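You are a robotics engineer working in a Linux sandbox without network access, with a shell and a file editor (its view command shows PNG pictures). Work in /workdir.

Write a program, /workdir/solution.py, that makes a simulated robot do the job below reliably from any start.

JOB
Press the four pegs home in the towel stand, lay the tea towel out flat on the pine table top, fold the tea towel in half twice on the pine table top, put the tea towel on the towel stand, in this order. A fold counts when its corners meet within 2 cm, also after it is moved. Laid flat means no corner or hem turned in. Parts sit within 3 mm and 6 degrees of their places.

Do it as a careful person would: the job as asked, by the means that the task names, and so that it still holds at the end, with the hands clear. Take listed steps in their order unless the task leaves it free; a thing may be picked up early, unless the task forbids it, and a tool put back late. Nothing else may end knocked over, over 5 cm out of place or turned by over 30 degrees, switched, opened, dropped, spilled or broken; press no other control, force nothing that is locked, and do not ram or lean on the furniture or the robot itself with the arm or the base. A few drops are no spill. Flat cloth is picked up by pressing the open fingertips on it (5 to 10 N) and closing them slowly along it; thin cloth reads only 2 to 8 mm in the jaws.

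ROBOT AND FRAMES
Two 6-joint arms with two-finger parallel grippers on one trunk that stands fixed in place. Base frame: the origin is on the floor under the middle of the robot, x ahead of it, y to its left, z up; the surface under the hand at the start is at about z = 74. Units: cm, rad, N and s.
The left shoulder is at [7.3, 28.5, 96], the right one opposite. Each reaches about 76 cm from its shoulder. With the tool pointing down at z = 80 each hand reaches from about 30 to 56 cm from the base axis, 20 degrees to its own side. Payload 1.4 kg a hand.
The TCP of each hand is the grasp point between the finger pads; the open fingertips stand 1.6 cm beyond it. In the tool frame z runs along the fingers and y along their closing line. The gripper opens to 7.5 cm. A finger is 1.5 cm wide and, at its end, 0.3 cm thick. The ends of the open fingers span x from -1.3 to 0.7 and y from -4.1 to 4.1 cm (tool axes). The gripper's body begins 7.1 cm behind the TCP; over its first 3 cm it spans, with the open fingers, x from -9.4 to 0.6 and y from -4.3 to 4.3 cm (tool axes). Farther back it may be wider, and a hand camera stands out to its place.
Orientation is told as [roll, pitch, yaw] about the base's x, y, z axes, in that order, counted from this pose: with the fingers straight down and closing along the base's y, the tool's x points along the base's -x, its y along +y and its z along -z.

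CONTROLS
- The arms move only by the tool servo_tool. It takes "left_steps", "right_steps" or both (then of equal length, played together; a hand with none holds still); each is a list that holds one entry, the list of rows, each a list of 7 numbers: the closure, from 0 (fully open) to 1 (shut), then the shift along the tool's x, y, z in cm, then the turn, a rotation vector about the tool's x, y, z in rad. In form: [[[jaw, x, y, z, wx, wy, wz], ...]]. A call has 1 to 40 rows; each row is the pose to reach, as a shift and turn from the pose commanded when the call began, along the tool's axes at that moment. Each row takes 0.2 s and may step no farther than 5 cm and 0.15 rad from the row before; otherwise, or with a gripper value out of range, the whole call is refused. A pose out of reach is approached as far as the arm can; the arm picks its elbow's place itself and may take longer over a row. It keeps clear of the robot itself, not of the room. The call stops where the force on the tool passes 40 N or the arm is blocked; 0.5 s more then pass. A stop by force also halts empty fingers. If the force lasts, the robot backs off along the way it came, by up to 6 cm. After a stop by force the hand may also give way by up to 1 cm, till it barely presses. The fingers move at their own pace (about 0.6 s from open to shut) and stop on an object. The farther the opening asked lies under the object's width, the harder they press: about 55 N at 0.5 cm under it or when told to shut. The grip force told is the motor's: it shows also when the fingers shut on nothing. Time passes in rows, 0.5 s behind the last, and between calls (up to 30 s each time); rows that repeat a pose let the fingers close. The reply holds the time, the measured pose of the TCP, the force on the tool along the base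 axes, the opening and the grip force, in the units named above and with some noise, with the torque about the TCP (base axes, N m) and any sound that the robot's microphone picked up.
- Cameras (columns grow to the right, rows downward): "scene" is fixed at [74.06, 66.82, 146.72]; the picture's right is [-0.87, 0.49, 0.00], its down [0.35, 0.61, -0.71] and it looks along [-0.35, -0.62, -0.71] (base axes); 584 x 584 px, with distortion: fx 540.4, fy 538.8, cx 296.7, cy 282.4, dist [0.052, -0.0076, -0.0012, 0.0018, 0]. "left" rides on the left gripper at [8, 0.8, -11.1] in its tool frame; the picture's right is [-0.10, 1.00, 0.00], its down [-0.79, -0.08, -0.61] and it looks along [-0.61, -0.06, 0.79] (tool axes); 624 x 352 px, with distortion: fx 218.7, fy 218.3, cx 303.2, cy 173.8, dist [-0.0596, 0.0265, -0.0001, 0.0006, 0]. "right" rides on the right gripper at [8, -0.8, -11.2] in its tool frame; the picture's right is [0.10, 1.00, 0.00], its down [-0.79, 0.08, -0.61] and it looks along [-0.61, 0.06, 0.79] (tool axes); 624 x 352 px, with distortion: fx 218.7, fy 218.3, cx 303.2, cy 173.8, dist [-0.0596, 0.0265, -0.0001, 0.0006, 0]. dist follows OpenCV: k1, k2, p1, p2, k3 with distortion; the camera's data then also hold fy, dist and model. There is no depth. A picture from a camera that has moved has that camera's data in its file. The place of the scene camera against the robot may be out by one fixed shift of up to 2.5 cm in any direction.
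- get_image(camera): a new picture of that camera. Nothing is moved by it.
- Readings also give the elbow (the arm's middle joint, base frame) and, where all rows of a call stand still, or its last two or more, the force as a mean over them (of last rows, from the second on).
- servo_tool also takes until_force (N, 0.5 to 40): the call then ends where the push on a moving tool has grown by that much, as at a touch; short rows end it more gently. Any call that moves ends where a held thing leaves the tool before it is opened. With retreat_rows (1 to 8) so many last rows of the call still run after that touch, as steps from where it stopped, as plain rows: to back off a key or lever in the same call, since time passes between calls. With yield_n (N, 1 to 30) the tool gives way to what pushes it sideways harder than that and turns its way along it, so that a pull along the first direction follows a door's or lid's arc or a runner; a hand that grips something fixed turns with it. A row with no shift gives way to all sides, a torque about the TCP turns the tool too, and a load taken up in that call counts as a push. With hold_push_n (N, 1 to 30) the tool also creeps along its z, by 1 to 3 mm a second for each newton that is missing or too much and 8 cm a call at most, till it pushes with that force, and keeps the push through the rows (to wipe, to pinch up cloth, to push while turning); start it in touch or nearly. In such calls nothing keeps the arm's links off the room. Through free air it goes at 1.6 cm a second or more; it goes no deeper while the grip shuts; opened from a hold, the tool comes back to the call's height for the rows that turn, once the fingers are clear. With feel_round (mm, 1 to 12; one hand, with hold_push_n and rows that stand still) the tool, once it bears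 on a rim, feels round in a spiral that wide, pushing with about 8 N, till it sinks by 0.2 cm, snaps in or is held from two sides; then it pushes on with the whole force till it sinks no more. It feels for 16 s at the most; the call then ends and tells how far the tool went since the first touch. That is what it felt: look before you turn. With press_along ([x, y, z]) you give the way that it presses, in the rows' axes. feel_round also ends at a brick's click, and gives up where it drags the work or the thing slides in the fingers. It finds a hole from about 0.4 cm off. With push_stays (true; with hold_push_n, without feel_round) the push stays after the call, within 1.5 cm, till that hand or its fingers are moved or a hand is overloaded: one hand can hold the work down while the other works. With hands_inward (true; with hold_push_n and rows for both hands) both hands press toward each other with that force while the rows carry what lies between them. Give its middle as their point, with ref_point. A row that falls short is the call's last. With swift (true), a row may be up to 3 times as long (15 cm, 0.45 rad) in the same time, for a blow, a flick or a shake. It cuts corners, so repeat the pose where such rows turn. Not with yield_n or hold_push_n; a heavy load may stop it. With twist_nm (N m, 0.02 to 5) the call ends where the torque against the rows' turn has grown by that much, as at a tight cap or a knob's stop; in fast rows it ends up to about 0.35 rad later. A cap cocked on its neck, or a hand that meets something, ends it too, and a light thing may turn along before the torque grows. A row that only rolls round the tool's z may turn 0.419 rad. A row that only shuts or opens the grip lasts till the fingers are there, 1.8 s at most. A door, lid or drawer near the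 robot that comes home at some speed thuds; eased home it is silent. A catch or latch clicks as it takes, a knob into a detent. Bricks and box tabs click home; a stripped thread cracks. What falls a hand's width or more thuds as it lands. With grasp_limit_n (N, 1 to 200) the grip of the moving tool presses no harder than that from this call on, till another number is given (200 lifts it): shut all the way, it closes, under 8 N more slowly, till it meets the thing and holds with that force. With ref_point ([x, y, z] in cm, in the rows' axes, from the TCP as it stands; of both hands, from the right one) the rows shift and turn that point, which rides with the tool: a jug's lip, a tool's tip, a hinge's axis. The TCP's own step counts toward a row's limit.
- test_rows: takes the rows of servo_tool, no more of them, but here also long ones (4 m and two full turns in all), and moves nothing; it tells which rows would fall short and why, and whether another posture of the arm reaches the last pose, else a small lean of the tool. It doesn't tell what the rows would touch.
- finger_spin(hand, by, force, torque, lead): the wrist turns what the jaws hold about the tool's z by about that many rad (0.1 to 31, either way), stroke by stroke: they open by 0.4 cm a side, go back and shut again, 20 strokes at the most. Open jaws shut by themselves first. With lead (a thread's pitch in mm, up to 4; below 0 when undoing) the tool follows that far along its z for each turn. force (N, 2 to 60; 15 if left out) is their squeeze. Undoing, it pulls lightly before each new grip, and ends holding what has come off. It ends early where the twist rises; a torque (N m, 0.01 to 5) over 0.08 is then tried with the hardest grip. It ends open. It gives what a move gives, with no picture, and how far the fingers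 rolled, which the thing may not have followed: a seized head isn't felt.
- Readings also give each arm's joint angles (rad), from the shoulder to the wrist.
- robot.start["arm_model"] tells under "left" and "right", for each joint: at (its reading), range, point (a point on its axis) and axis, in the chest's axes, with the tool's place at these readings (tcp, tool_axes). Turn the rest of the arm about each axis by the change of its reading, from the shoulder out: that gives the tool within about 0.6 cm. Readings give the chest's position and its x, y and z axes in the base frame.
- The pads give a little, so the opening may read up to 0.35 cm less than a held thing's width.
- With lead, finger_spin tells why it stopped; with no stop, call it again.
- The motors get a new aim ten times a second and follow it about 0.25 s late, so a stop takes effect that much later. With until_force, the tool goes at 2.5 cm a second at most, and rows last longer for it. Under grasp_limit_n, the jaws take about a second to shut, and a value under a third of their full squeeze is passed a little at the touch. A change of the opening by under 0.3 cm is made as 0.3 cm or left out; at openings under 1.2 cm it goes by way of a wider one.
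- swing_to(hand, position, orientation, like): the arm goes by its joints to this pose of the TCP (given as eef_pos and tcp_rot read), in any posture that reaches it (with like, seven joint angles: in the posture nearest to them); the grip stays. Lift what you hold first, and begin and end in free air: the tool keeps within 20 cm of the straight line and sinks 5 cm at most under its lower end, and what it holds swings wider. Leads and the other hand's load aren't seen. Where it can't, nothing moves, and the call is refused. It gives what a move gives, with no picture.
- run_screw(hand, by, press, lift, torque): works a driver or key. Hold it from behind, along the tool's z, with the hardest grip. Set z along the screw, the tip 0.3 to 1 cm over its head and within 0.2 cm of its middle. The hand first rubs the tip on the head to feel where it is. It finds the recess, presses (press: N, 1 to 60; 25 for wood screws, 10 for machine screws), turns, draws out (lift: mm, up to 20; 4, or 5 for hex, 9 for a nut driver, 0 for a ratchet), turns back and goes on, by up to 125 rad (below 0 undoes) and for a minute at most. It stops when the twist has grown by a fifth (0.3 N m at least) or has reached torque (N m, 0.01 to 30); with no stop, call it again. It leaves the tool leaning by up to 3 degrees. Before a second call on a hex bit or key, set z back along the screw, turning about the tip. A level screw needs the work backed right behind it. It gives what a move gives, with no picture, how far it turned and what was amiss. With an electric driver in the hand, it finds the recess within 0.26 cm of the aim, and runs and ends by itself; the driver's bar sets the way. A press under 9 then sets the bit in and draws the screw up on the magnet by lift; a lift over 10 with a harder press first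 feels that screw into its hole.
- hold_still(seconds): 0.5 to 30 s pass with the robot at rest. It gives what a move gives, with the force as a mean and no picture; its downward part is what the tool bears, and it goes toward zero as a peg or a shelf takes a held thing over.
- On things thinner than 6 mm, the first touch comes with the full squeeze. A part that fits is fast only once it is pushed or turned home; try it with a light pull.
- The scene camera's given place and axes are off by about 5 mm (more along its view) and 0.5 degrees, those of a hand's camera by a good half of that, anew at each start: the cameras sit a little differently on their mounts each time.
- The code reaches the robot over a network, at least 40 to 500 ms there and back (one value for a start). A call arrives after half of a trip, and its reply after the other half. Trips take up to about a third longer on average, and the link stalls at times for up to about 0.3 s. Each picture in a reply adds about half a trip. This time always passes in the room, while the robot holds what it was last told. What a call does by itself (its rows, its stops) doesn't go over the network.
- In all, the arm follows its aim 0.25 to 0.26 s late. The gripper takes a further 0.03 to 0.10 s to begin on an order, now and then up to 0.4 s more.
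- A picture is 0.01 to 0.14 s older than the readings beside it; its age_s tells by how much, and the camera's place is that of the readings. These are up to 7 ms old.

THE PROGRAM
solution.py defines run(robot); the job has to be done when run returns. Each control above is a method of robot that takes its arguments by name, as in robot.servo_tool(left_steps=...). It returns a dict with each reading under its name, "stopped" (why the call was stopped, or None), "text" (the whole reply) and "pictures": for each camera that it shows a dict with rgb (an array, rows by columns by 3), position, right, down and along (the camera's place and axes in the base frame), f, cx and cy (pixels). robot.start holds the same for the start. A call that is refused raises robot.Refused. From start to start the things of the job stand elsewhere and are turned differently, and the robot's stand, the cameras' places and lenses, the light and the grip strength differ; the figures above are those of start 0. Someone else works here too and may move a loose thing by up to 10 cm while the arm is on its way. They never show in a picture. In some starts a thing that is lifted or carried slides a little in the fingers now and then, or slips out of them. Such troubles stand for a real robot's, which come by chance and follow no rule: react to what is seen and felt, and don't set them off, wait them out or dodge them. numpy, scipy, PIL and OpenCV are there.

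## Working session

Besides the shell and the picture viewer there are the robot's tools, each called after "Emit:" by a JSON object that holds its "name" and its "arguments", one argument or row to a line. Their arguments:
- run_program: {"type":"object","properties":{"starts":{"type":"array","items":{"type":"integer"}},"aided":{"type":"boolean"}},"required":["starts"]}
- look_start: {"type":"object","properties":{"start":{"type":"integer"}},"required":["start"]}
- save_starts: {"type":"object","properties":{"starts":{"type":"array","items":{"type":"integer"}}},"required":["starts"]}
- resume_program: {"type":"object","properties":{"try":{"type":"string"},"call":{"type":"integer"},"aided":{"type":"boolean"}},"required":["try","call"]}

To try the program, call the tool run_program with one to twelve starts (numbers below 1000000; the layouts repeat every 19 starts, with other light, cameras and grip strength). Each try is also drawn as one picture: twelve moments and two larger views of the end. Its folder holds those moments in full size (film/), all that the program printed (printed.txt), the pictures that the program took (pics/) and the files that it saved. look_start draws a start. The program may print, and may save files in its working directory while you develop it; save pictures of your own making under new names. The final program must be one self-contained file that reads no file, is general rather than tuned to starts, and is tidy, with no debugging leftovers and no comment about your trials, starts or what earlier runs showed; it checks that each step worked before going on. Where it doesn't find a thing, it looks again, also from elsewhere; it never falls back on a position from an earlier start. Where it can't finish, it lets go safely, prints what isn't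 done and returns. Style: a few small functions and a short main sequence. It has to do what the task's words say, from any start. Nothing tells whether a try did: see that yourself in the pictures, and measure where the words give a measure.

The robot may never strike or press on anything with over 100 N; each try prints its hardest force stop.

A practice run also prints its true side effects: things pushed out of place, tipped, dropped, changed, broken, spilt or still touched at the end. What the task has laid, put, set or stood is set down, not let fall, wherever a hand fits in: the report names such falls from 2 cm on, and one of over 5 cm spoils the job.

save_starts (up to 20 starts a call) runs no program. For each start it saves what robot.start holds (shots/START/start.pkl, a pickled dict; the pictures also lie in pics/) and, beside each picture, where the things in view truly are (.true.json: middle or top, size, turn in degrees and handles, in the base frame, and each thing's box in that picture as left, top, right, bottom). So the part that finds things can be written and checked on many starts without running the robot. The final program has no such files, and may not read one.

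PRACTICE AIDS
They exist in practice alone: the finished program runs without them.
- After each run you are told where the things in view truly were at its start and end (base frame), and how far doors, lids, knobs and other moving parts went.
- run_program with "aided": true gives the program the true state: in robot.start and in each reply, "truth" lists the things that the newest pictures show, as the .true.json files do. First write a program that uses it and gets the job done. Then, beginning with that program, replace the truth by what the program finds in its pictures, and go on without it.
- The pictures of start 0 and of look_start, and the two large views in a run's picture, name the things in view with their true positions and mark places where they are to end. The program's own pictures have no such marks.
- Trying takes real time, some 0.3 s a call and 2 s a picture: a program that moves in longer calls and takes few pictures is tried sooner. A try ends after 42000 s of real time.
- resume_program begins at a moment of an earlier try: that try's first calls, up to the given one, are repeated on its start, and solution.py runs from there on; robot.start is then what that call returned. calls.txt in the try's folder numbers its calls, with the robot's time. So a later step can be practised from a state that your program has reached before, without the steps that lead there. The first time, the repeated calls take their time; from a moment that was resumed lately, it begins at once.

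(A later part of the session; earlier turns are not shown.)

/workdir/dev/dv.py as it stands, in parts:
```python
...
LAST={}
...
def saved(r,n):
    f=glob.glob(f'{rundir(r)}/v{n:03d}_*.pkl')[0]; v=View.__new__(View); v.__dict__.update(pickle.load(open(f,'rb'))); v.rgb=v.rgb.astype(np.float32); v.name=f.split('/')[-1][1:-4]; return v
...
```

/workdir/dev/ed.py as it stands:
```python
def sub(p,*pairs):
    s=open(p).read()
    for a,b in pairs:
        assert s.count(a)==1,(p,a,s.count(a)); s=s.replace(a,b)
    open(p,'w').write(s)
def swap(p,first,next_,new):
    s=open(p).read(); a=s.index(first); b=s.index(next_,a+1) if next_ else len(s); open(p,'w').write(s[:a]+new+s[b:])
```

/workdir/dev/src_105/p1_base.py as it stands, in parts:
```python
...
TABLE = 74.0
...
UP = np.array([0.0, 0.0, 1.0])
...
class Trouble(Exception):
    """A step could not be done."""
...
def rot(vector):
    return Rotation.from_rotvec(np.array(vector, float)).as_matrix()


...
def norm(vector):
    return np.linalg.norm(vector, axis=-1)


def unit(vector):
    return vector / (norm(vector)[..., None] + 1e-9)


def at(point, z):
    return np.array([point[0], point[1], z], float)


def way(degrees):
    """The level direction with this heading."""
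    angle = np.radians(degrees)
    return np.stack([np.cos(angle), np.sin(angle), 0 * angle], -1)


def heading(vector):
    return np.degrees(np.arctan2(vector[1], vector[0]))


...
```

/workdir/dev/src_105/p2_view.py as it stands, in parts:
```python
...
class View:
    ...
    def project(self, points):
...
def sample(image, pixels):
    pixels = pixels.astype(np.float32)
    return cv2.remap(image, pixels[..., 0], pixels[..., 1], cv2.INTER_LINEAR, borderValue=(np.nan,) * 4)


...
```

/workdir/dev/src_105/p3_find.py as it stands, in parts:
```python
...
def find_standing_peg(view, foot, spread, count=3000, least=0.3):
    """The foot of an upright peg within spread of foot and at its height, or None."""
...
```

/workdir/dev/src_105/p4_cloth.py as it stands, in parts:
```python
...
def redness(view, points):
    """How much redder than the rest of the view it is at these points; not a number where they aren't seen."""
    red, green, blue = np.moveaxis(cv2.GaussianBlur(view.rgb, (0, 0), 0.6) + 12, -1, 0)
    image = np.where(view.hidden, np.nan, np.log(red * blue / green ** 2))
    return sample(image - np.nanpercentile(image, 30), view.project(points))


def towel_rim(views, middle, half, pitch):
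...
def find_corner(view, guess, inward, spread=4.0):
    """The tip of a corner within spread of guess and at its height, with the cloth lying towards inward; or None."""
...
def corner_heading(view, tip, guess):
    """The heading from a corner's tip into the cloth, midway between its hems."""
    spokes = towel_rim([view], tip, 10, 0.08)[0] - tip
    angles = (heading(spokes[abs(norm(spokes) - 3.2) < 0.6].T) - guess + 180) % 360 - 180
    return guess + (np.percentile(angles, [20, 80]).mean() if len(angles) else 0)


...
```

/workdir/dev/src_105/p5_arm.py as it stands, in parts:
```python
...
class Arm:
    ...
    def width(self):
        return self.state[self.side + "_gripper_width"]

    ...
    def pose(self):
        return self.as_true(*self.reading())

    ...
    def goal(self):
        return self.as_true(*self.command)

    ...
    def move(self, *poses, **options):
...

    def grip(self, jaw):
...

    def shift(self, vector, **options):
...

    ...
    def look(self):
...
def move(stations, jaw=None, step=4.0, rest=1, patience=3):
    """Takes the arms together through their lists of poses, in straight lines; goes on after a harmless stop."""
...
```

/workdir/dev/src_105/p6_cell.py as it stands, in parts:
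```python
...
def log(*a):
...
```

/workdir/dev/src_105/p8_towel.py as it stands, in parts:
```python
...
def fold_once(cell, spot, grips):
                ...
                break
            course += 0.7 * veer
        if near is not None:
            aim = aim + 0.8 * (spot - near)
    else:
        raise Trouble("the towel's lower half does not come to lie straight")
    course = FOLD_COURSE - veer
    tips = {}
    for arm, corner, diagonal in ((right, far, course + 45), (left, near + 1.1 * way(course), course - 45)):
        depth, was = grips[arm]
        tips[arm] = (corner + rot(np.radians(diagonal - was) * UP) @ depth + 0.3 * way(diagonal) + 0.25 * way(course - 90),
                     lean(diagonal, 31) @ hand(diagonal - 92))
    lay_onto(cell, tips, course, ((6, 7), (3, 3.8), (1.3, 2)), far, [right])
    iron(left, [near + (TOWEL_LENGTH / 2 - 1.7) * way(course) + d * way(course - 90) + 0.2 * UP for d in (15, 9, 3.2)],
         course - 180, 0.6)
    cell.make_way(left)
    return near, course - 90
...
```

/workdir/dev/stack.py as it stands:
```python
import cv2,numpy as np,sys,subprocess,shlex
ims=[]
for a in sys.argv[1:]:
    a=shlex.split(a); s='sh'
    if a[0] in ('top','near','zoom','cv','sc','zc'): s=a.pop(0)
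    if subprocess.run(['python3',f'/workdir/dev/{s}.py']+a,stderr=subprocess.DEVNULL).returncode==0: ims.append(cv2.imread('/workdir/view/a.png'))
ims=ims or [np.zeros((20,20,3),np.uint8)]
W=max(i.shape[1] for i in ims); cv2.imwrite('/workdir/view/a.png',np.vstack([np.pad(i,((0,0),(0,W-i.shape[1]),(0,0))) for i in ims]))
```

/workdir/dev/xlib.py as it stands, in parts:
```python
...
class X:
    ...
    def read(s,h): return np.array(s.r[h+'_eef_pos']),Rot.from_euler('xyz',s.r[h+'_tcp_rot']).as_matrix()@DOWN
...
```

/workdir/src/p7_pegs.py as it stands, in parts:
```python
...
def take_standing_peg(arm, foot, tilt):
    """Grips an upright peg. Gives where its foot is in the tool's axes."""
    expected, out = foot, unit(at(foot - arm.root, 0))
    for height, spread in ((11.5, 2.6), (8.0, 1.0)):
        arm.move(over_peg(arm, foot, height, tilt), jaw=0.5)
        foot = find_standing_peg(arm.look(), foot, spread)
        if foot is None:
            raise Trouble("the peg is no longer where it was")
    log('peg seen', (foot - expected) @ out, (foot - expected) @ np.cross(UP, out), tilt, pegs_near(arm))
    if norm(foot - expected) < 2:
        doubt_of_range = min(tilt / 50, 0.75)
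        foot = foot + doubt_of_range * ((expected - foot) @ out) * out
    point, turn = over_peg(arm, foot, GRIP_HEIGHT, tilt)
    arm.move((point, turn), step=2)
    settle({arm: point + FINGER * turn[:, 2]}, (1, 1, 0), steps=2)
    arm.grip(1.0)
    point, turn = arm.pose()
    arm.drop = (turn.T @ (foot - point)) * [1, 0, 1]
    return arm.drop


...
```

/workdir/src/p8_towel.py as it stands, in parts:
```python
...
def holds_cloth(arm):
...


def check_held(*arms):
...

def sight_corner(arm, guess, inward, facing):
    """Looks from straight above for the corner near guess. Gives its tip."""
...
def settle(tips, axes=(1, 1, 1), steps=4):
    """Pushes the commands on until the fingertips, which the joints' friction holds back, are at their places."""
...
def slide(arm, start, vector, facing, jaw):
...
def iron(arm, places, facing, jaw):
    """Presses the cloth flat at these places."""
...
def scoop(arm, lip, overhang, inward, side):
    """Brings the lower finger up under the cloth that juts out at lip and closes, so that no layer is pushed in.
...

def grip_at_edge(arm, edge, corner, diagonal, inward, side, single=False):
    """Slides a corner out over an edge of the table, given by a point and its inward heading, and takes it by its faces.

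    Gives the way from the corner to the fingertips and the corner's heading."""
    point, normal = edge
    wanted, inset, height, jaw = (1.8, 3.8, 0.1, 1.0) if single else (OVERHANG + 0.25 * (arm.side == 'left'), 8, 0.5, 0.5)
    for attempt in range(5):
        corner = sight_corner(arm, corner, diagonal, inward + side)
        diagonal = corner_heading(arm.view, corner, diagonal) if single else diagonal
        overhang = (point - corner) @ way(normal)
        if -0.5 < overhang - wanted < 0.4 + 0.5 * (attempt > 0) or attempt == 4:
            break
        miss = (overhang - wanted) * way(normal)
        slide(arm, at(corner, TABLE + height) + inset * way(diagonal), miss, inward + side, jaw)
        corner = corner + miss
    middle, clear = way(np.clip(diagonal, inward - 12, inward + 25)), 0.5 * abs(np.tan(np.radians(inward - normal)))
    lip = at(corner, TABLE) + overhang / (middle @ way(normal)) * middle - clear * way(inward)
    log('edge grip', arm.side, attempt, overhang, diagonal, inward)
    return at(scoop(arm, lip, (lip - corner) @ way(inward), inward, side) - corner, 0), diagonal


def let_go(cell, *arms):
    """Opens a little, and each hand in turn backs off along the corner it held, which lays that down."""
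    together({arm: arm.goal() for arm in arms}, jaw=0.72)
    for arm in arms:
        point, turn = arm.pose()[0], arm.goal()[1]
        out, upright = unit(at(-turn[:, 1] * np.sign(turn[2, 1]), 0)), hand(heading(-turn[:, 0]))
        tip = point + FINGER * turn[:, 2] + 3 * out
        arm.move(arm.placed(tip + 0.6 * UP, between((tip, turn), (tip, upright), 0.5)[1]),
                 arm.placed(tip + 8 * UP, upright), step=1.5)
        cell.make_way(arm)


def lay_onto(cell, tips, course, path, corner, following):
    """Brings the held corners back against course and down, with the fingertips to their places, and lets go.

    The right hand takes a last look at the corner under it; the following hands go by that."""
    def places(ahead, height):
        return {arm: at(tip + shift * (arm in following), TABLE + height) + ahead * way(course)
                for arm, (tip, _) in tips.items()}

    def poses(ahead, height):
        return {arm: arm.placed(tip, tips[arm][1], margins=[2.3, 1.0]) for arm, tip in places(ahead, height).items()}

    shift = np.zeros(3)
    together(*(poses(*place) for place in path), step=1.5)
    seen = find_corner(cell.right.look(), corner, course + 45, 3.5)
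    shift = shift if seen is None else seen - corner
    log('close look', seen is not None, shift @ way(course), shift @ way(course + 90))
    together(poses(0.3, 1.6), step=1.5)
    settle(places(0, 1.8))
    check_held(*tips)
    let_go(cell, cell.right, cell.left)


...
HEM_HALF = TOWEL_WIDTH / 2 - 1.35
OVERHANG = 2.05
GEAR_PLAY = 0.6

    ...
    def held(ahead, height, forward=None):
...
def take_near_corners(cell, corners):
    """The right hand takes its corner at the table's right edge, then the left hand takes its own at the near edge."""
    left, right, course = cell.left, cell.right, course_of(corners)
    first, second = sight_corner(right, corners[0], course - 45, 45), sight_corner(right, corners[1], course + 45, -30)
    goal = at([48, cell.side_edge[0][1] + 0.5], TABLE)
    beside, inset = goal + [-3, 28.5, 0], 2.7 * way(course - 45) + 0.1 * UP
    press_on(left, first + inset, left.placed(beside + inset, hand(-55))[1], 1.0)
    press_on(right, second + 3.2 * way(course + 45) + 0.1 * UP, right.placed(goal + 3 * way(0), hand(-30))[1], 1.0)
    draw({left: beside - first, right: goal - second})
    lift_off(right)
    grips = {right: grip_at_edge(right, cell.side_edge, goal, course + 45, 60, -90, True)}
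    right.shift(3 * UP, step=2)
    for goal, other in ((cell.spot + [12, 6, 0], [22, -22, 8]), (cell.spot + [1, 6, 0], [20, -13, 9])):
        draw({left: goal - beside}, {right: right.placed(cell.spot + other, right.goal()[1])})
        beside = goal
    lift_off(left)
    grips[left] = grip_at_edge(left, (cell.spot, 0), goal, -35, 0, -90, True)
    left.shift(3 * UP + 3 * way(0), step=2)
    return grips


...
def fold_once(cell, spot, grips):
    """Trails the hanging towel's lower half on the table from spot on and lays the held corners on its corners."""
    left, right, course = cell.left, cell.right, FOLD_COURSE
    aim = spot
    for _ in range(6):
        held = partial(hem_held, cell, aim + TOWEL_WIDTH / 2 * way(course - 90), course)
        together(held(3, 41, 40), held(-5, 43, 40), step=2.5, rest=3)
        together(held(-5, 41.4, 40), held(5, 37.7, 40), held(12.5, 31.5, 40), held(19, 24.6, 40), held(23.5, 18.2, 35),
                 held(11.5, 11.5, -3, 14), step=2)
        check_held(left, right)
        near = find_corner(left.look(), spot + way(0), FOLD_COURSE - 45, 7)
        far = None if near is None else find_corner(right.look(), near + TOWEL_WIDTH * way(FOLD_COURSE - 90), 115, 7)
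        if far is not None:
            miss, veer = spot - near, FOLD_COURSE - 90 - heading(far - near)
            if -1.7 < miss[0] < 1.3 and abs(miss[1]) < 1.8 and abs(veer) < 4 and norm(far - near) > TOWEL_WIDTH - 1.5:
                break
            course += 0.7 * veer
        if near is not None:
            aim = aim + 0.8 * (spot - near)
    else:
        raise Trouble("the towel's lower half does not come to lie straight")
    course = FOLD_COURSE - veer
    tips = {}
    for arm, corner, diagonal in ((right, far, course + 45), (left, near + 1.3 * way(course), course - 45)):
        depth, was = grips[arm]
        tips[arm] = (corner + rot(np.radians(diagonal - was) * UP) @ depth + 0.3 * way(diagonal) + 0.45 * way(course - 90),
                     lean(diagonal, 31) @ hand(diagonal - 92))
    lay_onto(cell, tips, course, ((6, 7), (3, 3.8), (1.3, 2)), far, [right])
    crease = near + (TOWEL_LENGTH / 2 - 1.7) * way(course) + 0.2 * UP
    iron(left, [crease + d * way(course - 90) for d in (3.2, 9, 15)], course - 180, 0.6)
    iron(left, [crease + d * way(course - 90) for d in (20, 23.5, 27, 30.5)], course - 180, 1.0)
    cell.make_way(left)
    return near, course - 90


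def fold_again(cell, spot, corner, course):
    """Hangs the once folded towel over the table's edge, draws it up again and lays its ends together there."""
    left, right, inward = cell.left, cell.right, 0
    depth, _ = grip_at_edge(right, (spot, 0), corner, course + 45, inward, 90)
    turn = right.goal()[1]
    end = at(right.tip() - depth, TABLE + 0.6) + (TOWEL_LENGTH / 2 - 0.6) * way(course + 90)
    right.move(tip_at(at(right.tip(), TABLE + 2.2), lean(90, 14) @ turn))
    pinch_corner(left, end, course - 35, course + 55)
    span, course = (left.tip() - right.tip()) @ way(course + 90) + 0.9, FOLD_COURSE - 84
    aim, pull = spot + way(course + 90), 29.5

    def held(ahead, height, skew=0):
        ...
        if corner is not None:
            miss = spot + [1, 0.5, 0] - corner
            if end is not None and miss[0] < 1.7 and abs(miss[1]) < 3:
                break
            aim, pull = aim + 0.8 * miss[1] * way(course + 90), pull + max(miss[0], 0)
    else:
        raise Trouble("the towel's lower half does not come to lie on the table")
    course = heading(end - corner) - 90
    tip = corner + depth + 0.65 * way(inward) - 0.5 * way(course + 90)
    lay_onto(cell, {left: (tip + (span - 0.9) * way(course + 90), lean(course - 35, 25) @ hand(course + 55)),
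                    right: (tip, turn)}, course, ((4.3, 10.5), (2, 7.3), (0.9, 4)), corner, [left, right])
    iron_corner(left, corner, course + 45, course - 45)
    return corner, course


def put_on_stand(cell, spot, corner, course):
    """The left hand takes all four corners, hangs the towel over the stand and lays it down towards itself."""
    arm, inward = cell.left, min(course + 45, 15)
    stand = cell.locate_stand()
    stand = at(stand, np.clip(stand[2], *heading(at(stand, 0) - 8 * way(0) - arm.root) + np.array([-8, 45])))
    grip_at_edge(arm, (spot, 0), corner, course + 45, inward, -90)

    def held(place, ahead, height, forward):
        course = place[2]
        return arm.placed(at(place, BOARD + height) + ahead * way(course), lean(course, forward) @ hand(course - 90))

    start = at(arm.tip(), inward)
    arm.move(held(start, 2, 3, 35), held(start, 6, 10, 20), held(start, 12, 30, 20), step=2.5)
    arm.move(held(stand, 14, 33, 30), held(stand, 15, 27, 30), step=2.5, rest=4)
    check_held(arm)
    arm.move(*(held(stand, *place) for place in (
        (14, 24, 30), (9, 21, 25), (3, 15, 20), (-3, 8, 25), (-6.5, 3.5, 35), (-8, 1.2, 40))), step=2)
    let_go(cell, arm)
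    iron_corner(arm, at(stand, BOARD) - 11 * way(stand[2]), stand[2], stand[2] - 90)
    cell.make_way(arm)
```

```bash
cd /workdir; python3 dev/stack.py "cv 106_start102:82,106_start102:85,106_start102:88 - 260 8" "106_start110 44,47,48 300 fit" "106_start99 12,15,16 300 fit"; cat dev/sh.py
```

```text
# sh.py RUN n,n,a-b [size] [fit|hand|full|table] [cols]
exec(open('/workdir/dev/dv.py').read())
r=sys.argv[1]; ns=[]
for p in sys.argv[2].split(','): a=list(map(int,p.split('-'))); ns+=range(a[0],a[-1]+1)
size=int(sys.argv[3]) if len(sys.argv)>3 else 200; mode=sys.argv[4] if len(sys.argv)>4 else 'fit'
try: F=pickle.load(open(rundir(r)+'/fits.pk','rb'))
except Exception: F=[]
T=[]
for n in [n for n in ns if glob.glob(f"{rundir(r)}/v{n:03d}_*")]:
    v=saved(r,n); f=[x for x in F if x[0]==n]; lab=v.name[:5]+' '+' '.join('%.2f'%x[2] for x in f[-2:]); uv=[x[1] for x in f[-4:]]
    if mode in ('hand','table','tip','full') and v.truth: uv=uv+[v.project(np.array(t['own_corners'])) for t in v.truth if t['name']=='tea towel']
    if mode=='tip' and 'scene' not in v.name:
        p,Rr=v.pose; uv=uv+[v.project(p+np.array([[x,y*v.width/2,1.6] for x in (-1.3,0.7) for y in (-1,1)])@Rr.T)]
    if 'scene' in v.name:
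        P=v.project(np.array([[x,y,z] for x in (32,82) for y in ((-44,8) if mode!='full' else (-44,55)) for z in (74,84)],float)); P=np.clip(P,0,584); box=(*((P.min(0)+P.max(0))/2),(P.max(0)-P.min(0)).max()/2)
    else: box=(303,176,312) if mode=='full' else (303,150,150) if mode=='table' else (310,120,45) if mode=='tip' else (310,130,80)
    T.append(tile2(v,uv[-1:] if mode=='fit' else uv,lab,size,None if mode=='fit' and f else box))
show(T,int(sys.argv[5]) if len(sys.argv)>5 else min(len(T),1200//size))
```

View /workdir/view/a.png

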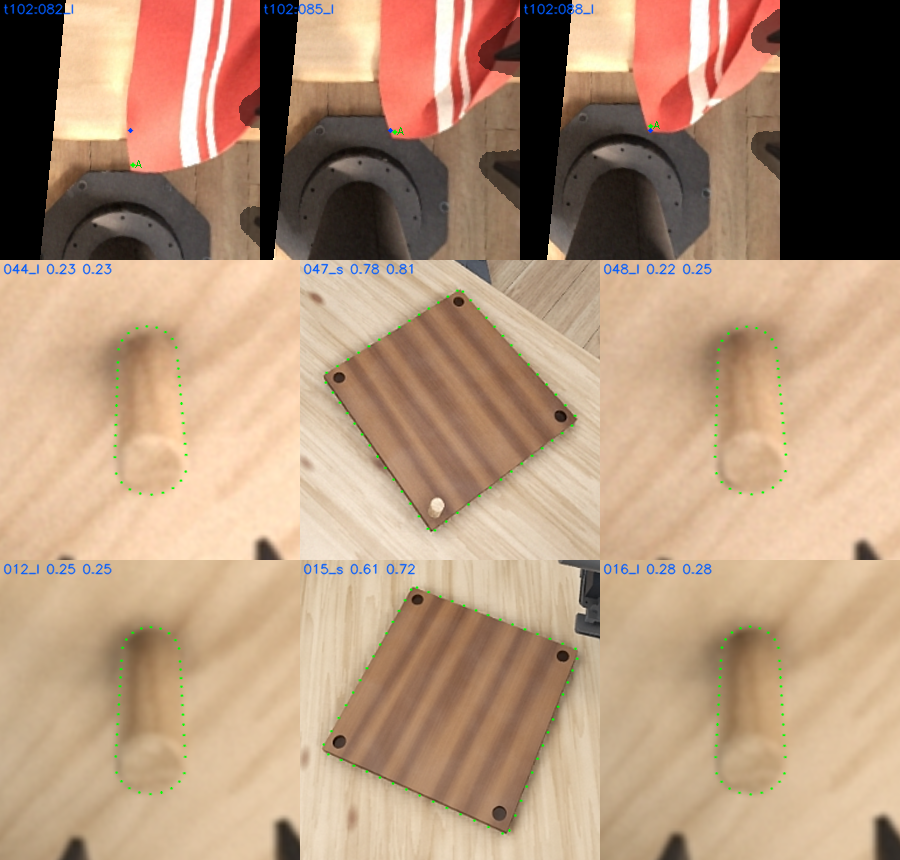

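```bash
cd /workdir; cat > /tmp/b.py <<'EOF'
exec(open('/workdir/dev/dv.py').read())
rows=[]
for d in sorted(glob.glob('/workdir/runs/10[356]*')):
    r=d.split('/')[-1]; k=0
    for f in sorted(glob.glob(d+'/v0*_left.pkl')):
        v=saved(r,int(f.split('/')[-1][1:4]))
        P=[t for t in v.truth or [] if t['name']=='pine peg' and 'centre' in t and norm(np.array(t['centre'])-[40,-4,77])<2 and t['tilt']==0]
        if not P or v.width<3 or abs(v.pose[0][2]-85.5)>1.5 or norm(v.pose[0][:2]-[40,-4])>3: continue
        k+=1
        if k%2==0 or k>4: continue
        foot=at(P[0]['centre'],74); out=unit(at(foot-[6,30,0],0)); s=np.cross(UP,out)
        find_standing_peg(v,foot,2.6); m=LAST['m']; e=norm((LAST['x']-foot)[:2]); nul=[]
        for o in (6,-6): find_standing_peg(v,foot+o*s,2.6); nul.append(LAST['m'])
        rows.append((m,e,*nul)); 
R=np.array(rows); print(len(R)); print(np.sort(R[:,0])[:14]); print(np.sort(R[:,2:].ravel())[-14:]); print(R[np.argsort(R[:,0])[:10]]); print('ratio',np.sort(R[:,0]/R[:,2:].max(1))[:8], 'null ratio',np.sort(R[:,2:].max(1)/R[:,2:].min(1))[-8:])
EOF
time python3 /tmp/b.py
cat > /tmp/c.py <<'EOF'
exec(open('/workdir/dev/dv.py').read())
v=saved('106_start102',82); o=np.array([29.,-2,74]); s=np.linspace(8,-8,300); G=o+np.stack([s[:,None]+0*s,s[None]+0*s[:,None],0*s[None]*s[:,None]],-1)
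r=np.nan_to_num(redness(v,G)); im=np.nan_to_num(sample(v.rgb,v.project(G))).astype(np.uint8)
print(np.median(r[r>0.3])); print(r[::25,::25].round(2)); print(im[175,160],im[100,160],im[100,100],im[250,250])
EOF
python3 /tmp/c.py
```

```text
69
[0.23 0.25 0.3  0.3  0.38 0.38 0.4  0.42 0.42 0.43 0.44 0.44 0.44 0.45]
[0.3  0.3  0.31 0.31 0.31 0.31 0.31 0.31 0.32 0.32 0.33 0.34 0.36 0.41]
[[0.23 0.16 0.07 0.2 ]
 [0.25 0.41 0.09 0.2 ]
 [0.3  1.08 0.09 0.15]
 [0.3  0.44 0.07 0.21]
 [0.38 1.21 0.1  0.15]
 [0.38 0.94 0.11 0.24]
 [0.4  0.39 0.11 0.28]
 [0.42 0.96 0.1  0.22]
 [0.42 0.89 0.08 0.25]
 [0.43 0.49 0.08 0.27]]
ratio [1.14 1.23 1.32 1.34 1.4  1.41 1.45 1.54] null ratio [3.63 3.68 3.74 3.81 3.91 4.04 4.14 4.47]
0.6797644
[[ 0.    0.   -0.06 -0.07 -0.09 -0.07  0.76  0.77  0.01  0.71  0.76  0.82]
 [ 0.    0.   -0.05 -0.04 -0.14 -0.11  0.68  0.72 -0.02  0.41  0.73  1.02]
 [ 0.    0.   -0.05 -0.05 -0.17 -0.03  0.61  0.62 -0.01 -0.01  0.9   0.97]
 [ 0.    0.   -0.05 -0.06 -0.19  0.39  0.5   0.58 -0.02  0.54  0.87  0.92]
 [ 0.    0.   -0.06 -0.06 -0.09  0.48  0.43  0.39  0.    0.81  0.86  0.  ]
 [ 0.    0.   -0.11 -0.11 -0.12  0.52  0.31  0.25  0.17  0.78  0.8   0.  ]
 [ 0.    0.   -0.01 -0.01 -0.04  0.28  0.25  0.28  0.08  0.69 -0.01 -0.03]
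 [ 0.    0.   -0.02 -0.02  0.    0.25  0.29  0.41  0.02  0.01 -0.01 -0.03]
 [ 0.    0.    0.05  0.02  0.03  0.04  0.07 -0.01  0.02 -0.02  0.   -0.01]
 [ 0.   -0.02 -0.03  0.05 -0.08 -0.05  0.02  0.02  0.01 -0.03 -0.03  0.  ]
 [ 0.    0.01  0.03  0.01 -0.01  0.07  0.01  0.04  0.03 -0.01 -0.05  0.  ]
 [ 0.   -0.02  0.01  0.07  0.04  0.    0.03  0.04  0.07  0.01 -0.01 -0.04]]
[254 147 125] [251 132 113] [253 226 186] [159 133 106]
real	1m3.007s
user	0m50.346s
sys	0m6.225s
```

```bash
cd /workdir; cat > dev/fa.py <<'EOF'
# fa.py RUNS side idx: face grips
exec(open('/workdir/dev/dv.py').read())
def g(v): return '['+' '.join(map(g,v))+']' if isinstance(v,list) else '%.1f'%v
for d in sorted(sum([glob.glob('/workdir/runs/'+r+'*') for r in sys.argv[1].split(',')],[]),key=lambda x:int(x.split('start')[-1])):
    L=[json.loads(l) for l in open(d+'/data.jsonl')]; K=[i for i,j in enumerate(L) if j['kind']=='face' and j['side']==sys.argv[2]]; o=d.split('start')[-1]
    for k in map(int,sys.argv[3].split(',')):
        if k>=len(K): continue
        i=K[k]; j=L[i]; c=[x for x in L[:i] if x['kind']=='corner'][-1]; r=L[i+1]['r'] if i+1<len(L) and L[i+1]['kind']=='reach' else []
        o+=f" | n{c['n']} in{c['inward']} err{g(c['true'])} at{g(j['at'])} reach{g(r)} lean{j['lean']} w{j['w']:.2f} jaws{g(j['jaws'])}"
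    print(o)
EOF
python3 dev/fa.py 105,106 right 1; python3 dev/fa.py 105,106 left 1
```

```text
83 | n95 in60 err[[-0.0 0.1 0.1]] at[[-1.6 0.1 0.1]] reach[-0.1 -0.0] lean37 w0.16 jaws[[0.1 -0.0 -1.7]]
84 | n98 in59 err[[0.1 0.3 0.0]] at[[-1.9 0.4 0.0]] reach[-0.2 0.1] lean37 w0.15 jaws[[0.4 0.0 -1.7]]
85 | n96 in61 err[[0.0 -0.8 0.1]] at[[-1.7 -0.8 0.1]] reach[-0.4 0.0] lean37 w0.19 jaws[[-0.9 -0.0 -1.4]]
86 | n94 in56 err[[-0.0 0.1 0.1]] at[[-1.4 0.2 0.1]] reach[-0.2 -0.2] lean37 w0.16 jaws[[0.1 0.1 -1.4]]
87 | n97 in59 err[[-0.0 0.7 0.1]] at[[-1.4 0.8 0.1]] reach[-0.4 -0.0] lean37 w0.09 jaws[[0.7 -0.0 -1.2]]
88 | n95 in58 err[[0.2 -0.2 0.1]] at[[-1.4 -0.2 0.1]] reach[-0.4 -0.1] lean37 w0.14 jaws[[-0.2 -0.0 -1.1]]
89 | n95 in64 err[[0.4 -0.4 0.2]] at[[-1.2 -0.5 0.2]] reach[-0.3 0.1] lean37 w0.16 jaws[[-0.6 0.1 -1.2]]
90 | n94 in59 err[[0.2 0.3 0.2]] at[[-1.5 0.3 0.2]] reach[-0.2 0.1] lean37 w0.15 jaws[[0.2 0.3 -1.7]]
91
92 | n93 in61 err[[-0.1 -0.3 0.0]] at[[-1.8 -0.3 0.0]] reach[-0.3 0.2] lean37 w0.16 jaws[[-0.6 -0.1 -1.4]]
93 | n99 in57 err[[0.1 0.3 0.1]] at[[-1.6 0.3 0.1]] reach[-0.2 0.1] lean37 w0.10 jaws[[0.2 0.1 -1.1]]
94 | n94 in60 err[[-0.0 0.1 0.2]] at[[-1.4 0.1 0.2]] reach[-0.3 0.0] lean37 w0.16 jaws[[0.1 -0.2 -1.5]]
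95 | n94 in62 err[[0.2 -0.1 0.1]] at[[-1.2 -0.2 0.1]] reach[-0.4 -0.0] lean37 w0.17 jaws[[-0.0 -0.1 -1.1]]
96 | n98 in60 err[[0.6 -0.2 0.1]] at[[-0.8 -0.3 0.1]] reach[-0.3 0.2] lean37 w0.14 jaws[[-0.4 0.2 -0.6]]
97 | n94 in62 err[[0.2 0.4 0.2]] at[[-1.4 0.3 0.2]] reach[-0.3 0.1] lean37 w0.15 jaws[[0.2 -0.0 -1.5]]
98 | n94 in60 err[[-0.1 0.1 0.1]] at[[-1.7 0.1 0.1]] reach[-0.4 0.1] lean37 w0.18 jaws[[-0.2 -0.2 -0.9]]
99 | n119 in59 err[[-0.1 0.1 0.1]] at[[-1.8 0.0 0.1]] reach[-0.4 0.1] lean37 w0.16 jaws[[-0.1 -0.0 -1.6]]
100 | n96 in56 err[[0.0 -0.1 0.0]] at[[-1.7 0.0 0.0]] reach[-0.4 -0.0] lean37 w0.18 jaws[[0.1 0.1 -1.4]]
101 | n95 in57 err[[0.2 0.2 0.1]] at[[-1.4 0.2 0.1]] reach[-0.4 0.0] lean37 w0.17 jaws[[0.2 0.2 -1.4]]
102
103 | n96 in62 err[[0.1 0.4 0.1]] at[[-1.2 0.3 0.1]] reach[-0.2 -0.1] lean37 w0.18 jaws[[0.3 0.1 -1.1]]
104 | n119 in60 err[[0.3 -0.2 0.1]] at[[-1.2 -0.2 0.1]] reach[-0.3 -0.1] lean37 w0.14 jaws[[-0.1 -0.1 -0.7]]
106 | n97 in58 err[[-0.2 -0.1 0.1]] at[[-1.8 -0.1 0.1]] reach[-0.4 0.0] lean37 w0.17 jaws[[-0.1 0.1 -1.5]]
110
83 | n105 in-29 err[[-0.2 0.5 -0.1]] at[[-1.5 0.8 -0.1]] reach[-0.2 0.0] lean34 w0.16 jaws[[0.6 0.0 -1.6]]
84 | n108 in-28 err[[-0.5 0.4 0.1]] at[[-1.6 0.9 0.1]] reach[-0.4 0.1] lean31 w0.19 jaws[[0.7 -0.2 -1.4]]
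85 | n106 in-32 err[[0.3 0.7 -0.4]] at[[-1.3 0.9 -0.4]] reach[-0.2 -0.2] lean31 w0.19 jaws[[0.9 0.0 -1.1]]
86 | n104 in-23 err[[-0.2 0.6 0.6]] at[[-1.6 0.9 0.6]] reach[-0.4 0.1] lean31 w0.18 jaws[[0.8 -0.1 -1.7]]
87 | n107 in-24 err[[-0.1 0.1 0.3]] at[[-1.7 0.5 0.3]] reach[-0.5 0.1] lean37 w0.18 jaws[[0.1 -0.1 -1.6]]
88 | n105 in-33 err[[-0.2 0.6 0.3]] at[[-1.5 1.0 0.3]] reach[-0.5 0.1] lean37 w0.18 jaws[[0.7 0.0 -1.4]]
89 | n105 in-30 err[[-0.6 0.2 -0.1]] at[[-2.1 0.8 -0.1]] reach[-0.3 -0.0] lean34 w0.18 jaws[[0.7 -0.1 -1.8]]
90 | n104 in-27 err[[-0.2 0.9 0.3]] at[[-1.3 1.2 0.3]] reach[-0.3 0.1] lean34 w0.15 jaws[[1.1 -0.2 -1.1]]
91
92 | n103 in-32 err[[0.4 0.5 0.2]] at[[-1.4 0.6 0.2]] reach[-0.3 -0.1] lean34 w0.18 jaws[[0.6 0.3 -1.6]]
93 | n109 in-31 err[[0.2 0.7 0.1]] at[[-1.4 0.9 0.1]] reach[-0.2 0.0] lean31 w0.19 jaws[[0.7 -0.2 -1.4]]
94 | n104 in-29 err[[0.2 0.5 0.4]] at[[-1.4 0.8 0.4]] reach[-0.5 0.0] lean34 w0.20 jaws[[0.7 0.1 -1.5]]
95 | n104 in-26 err[[-0.0 1.0 0.2]] at[[-1.1 1.2 0.2]] reach[-0.5 0.1] lean37 w0.18 jaws[[1.0 -0.2 -1.0]]
96 | n108 in-30 err[[-0.0 1.3 0.2]] at[[-1.2 1.5 0.2]] reach[-0.3 -0.0] lean31 w0.18 jaws[[1.5 0.3 -1.4]]
97 | n104 in-26 err[[-0.2 0.1 -0.3]] at[[-1.7 0.5 -0.3]] reach[-0.4 -0.1] lean34 w0.19 jaws[[0.6 -0.2 -1.4]]
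98 | n104 in-30 err[[0.6 -0.2 0.2]] at[[-1.6 -0.0 0.2]] reach[-0.2 -0.1] lean37 w0.18 jaws[[-0.3 0.0 -1.5]]
99 | n129 in-25 err[[-0.1 0.2 0.2]] at[[-1.7 0.6 0.2]] reach[-0.5 0.1] lean37 w0.19 jaws[[0.5 -0.0 -1.5]]
100 | n106 in-30 err[[-0.3 0.8 0.1]] at[[-1.4 1.1 0.1]] reach[-0.5 -0.0] lean31 w0.17 jaws[[1.0 -0.2 -1.4]]
101 | n105 in-29 err[[0.1 -0.1 0.2]] at[[-1.8 0.3 0.2]] reach[-0.2 0.1] lean31 w0.17 jaws[[0.2 0.0 -1.8]]
102
103 | n106 in-29 err[[-0.3 0.5 0.1]] at[[-1.9 1.0 0.1]] reach[-0.2 -0.1] lean31 w0.18 jaws[[1.0 -0.2 -1.8]]
104 | n129 in-31 err[[0.1 1.1 0.3]] at[[-1.2 1.3 0.3]] reach[-0.4 0.1] lean31 w0.19 jaws[[1.4 -0.1 -1.2]]
106 | n107 in-31 err[[0.4 0.2 0.1]] at[[-1.3 0.3 0.1]] reach[-0.1 0.0] lean37 w0.17 jaws[[0.3 -0.0 -1.4]]
110
```

```bash
cd /workdir; cat > /tmp/e.py <<'EOF'
exec(open('dev/ed.py').read())
sub('src/p7_pegs.py',("foot = find_standing_peg(arm.look(), foot, spread)\n","foot = find_standing_peg(arm.look(), foot, spread, least=0.18)\n"))
sub('src/p4_cloth.py',('''    image = np.where(view.hidden, np.nan, np.log(red * blue / green ** 2))
    return sample(image - np.nanpercentile(image, 30), view.project(points))
''','''    image = np.where(view.hidden, np.nan, np.log(red * blue / green ** 2))
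    washed_out = (red > 257) & (green < 200)
    return sample((image - np.nanpercentile(image, 30)) * (1 + 0.8 * np.float32(washed_out)), view.project(points))
'''))
sub('src/p8_towel.py',
 ("held(11.5, 11.5, -3, 14)","held(13.7, 11.5, -3, 14)"),
 ("((6, 7), (3, 3.8), (1.3, 2))","((7, 7), (3.4, 3.8), (1.4, 2))"),
 ("poses(0.3, 1.6)","poses(0.5, 1.7)"),
 ("    settle(places(0, 1.8))","    settle(places(0, 1.8), steps=5)"),
 ('''    for arm, corner, diagonal in ((right, far, course + 45), (left, near + 1.1 * way(course), course - 45)):'''.replace('1.1','1.3'),
  '''    for arm, corner, diagonal in ((right, far + 0.7 * way(course - 90), course + 45),
                                  (left, near + 1.1 * way(course) + 0.35 * way(course - 90), course - 45)):'''),
 (" + 0.3 * way(diagonal) + 0.45 * way(course - 90),", " + 0.3 * way(diagonal),"),
 ('''    iron(left, [crease + d * way(course - 90) for d in (3.2, 9, 15)], course - 180, 0.6)
    iron(left, [crease + d * way(course - 90) for d in (20, 23.5, 27, 30.5)], course - 180, 1.0)
''','''    iron(left, [crease + d * way(course - 90) for d in (15, 9, 3.2)], course - 180, 0.6)
'''),
 ("tip = corner + depth + 0.65 * way(inward) - 0.5 * way(course + 90)", "tip = corner + depth + 0.9 * way(inward) - 0.6 * way(course + 90)"),
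 ("-90, True)}","-90, 1)}"),("-35, 0, -90, True)","-35, 0, -90, 1)"),("course + 45, inward, 90)","course + 45, inward, 90, 2)"),("course + 45, inward, -90)","course + 45, inward, -90, 4)"),
 ('''    arm.grip(1.0)
    check_held(arm)
    return at(reached, TABLE)''','''    arm.grip(1.0)
    return at(reached, TABLE)'''),
 ("OVERHANG = 2.05\n",""),
)
swap('src/p8_towel.py','def grip_at_edge','def let_go','''def jut_out(arm, edge, corner, diagonal, facing, wanted, single):
    """Slides a corner until it juts out over an edge of the table. Gives its tip, its heading and the overhang."""
    point, normal = edge
    inset, height, jaw = (3.8, 0.1, 1.0) if single else (8, 0.5, 0.5)
    for attempt in range(5):
        corner = sight_corner(arm, corner, diagonal, facing)
        diagonal = corner_heading(arm.view, corner, diagonal) if single else diagonal
        overhang = (point - corner) @ way(normal)
        if -0.3 - 0.1 * attempt < overhang - wanted < 0.45 + 0.1 * attempt or attempt == 4:
            return corner, diagonal, overhang
        miss = (overhang - wanted) * way(normal)
        start = at(corner, TABLE + height) + inset * way(diagonal)
        slide(arm, start + max((point - start) @ way(normal) + 0.7, 0) * way(normal), miss, facing, jaw)
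        corner = corner + miss


def grip_at_edge(arm, edge, corner, diagonal, inward, side, layers):
    """Takes so many layers by the faces of a corner, at an edge of the table given by a point and its inward heading.

    Gives the way from the corner to the fingertips and the corner's heading."""
    normal, (wanted, thickness) = edge[1], {1: (2.05, 0.07), 2: (2.1, 0.21), 4: (2.35, 0.345)}[layers]
    for farther in (0, 0.6, 1.0) if layers > 1 else (0, 0, 0.3):
        corner, diagonal, overhang = jut_out(arm, edge, corner, diagonal, inward + side, wanted + farther, layers == 1)
        middle = way(np.clip(diagonal, inward - 12, inward + 25))
        clear = 0.5 * abs(np.tan(np.radians(inward - normal)))
        lip = at(corner, TABLE) + overhang / (middle @ way(normal)) * middle - clear * way(inward)
        log('edge grip', arm.side, overhang, diagonal, inward)
        reached = scoop(arm, lip, (lip - corner) @ way(inward), inward, side)
        if holds_cloth(arm) and arm.width() > thickness:
            return at(reached - corner, 0), diagonal
        log('RETRY scoop', arm.width())
        arm.shift(-1.2 * UP, jaw=0.45)
        point, turn = arm.goal()
        arm.move((point - 3.5 * way(inward) + UP, turn), (point - 3.5 * way(inward) + 8 * UP, turn), step=1.5)
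    raise Trouble("the towel's layers could not all be gripped")


''')
EOF
python3 /tmp/e.py; cat > /tmp/d.py <<'EOF'
exec(open('/workdir/dev/dv.py').read())
N=0
for d in sorted(glob.glob('/workdir/runs/10[56]*')):
    r=d.split('/')[-1]
    for j in map(json.loads,open(d+'/data.jsonl')):
        if j['kind']=='corner' and j['found']:
            v=saved(r,j['n'])
            if ((v.rgb[...,0]>245)&(v.rgb[...,1]<188)).mean()<0.002: continue
            N+=1; z=75.7 if j['found'][1]>15 else 74.8 if j['which']=='K' else 74
            f=find_corner(v,np.array(j['found']+[z]),j['inward'],4)
            if f is None or norm(f[:2]-j['found'])>0.25: print(r,j['n'],j['which'],j['true'],None if f is None else rot(np.radians(-j['inward'])*UP)[:2,:2]@(f[:2]-j['found']))
print(N)
EOF
python3 /tmp/d.py; dev/c.sh
```

```text
106_start102 82 A [[-1.47, -1.53, 0.1]] [-1.53 -1.74]
34
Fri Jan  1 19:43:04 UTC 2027
```

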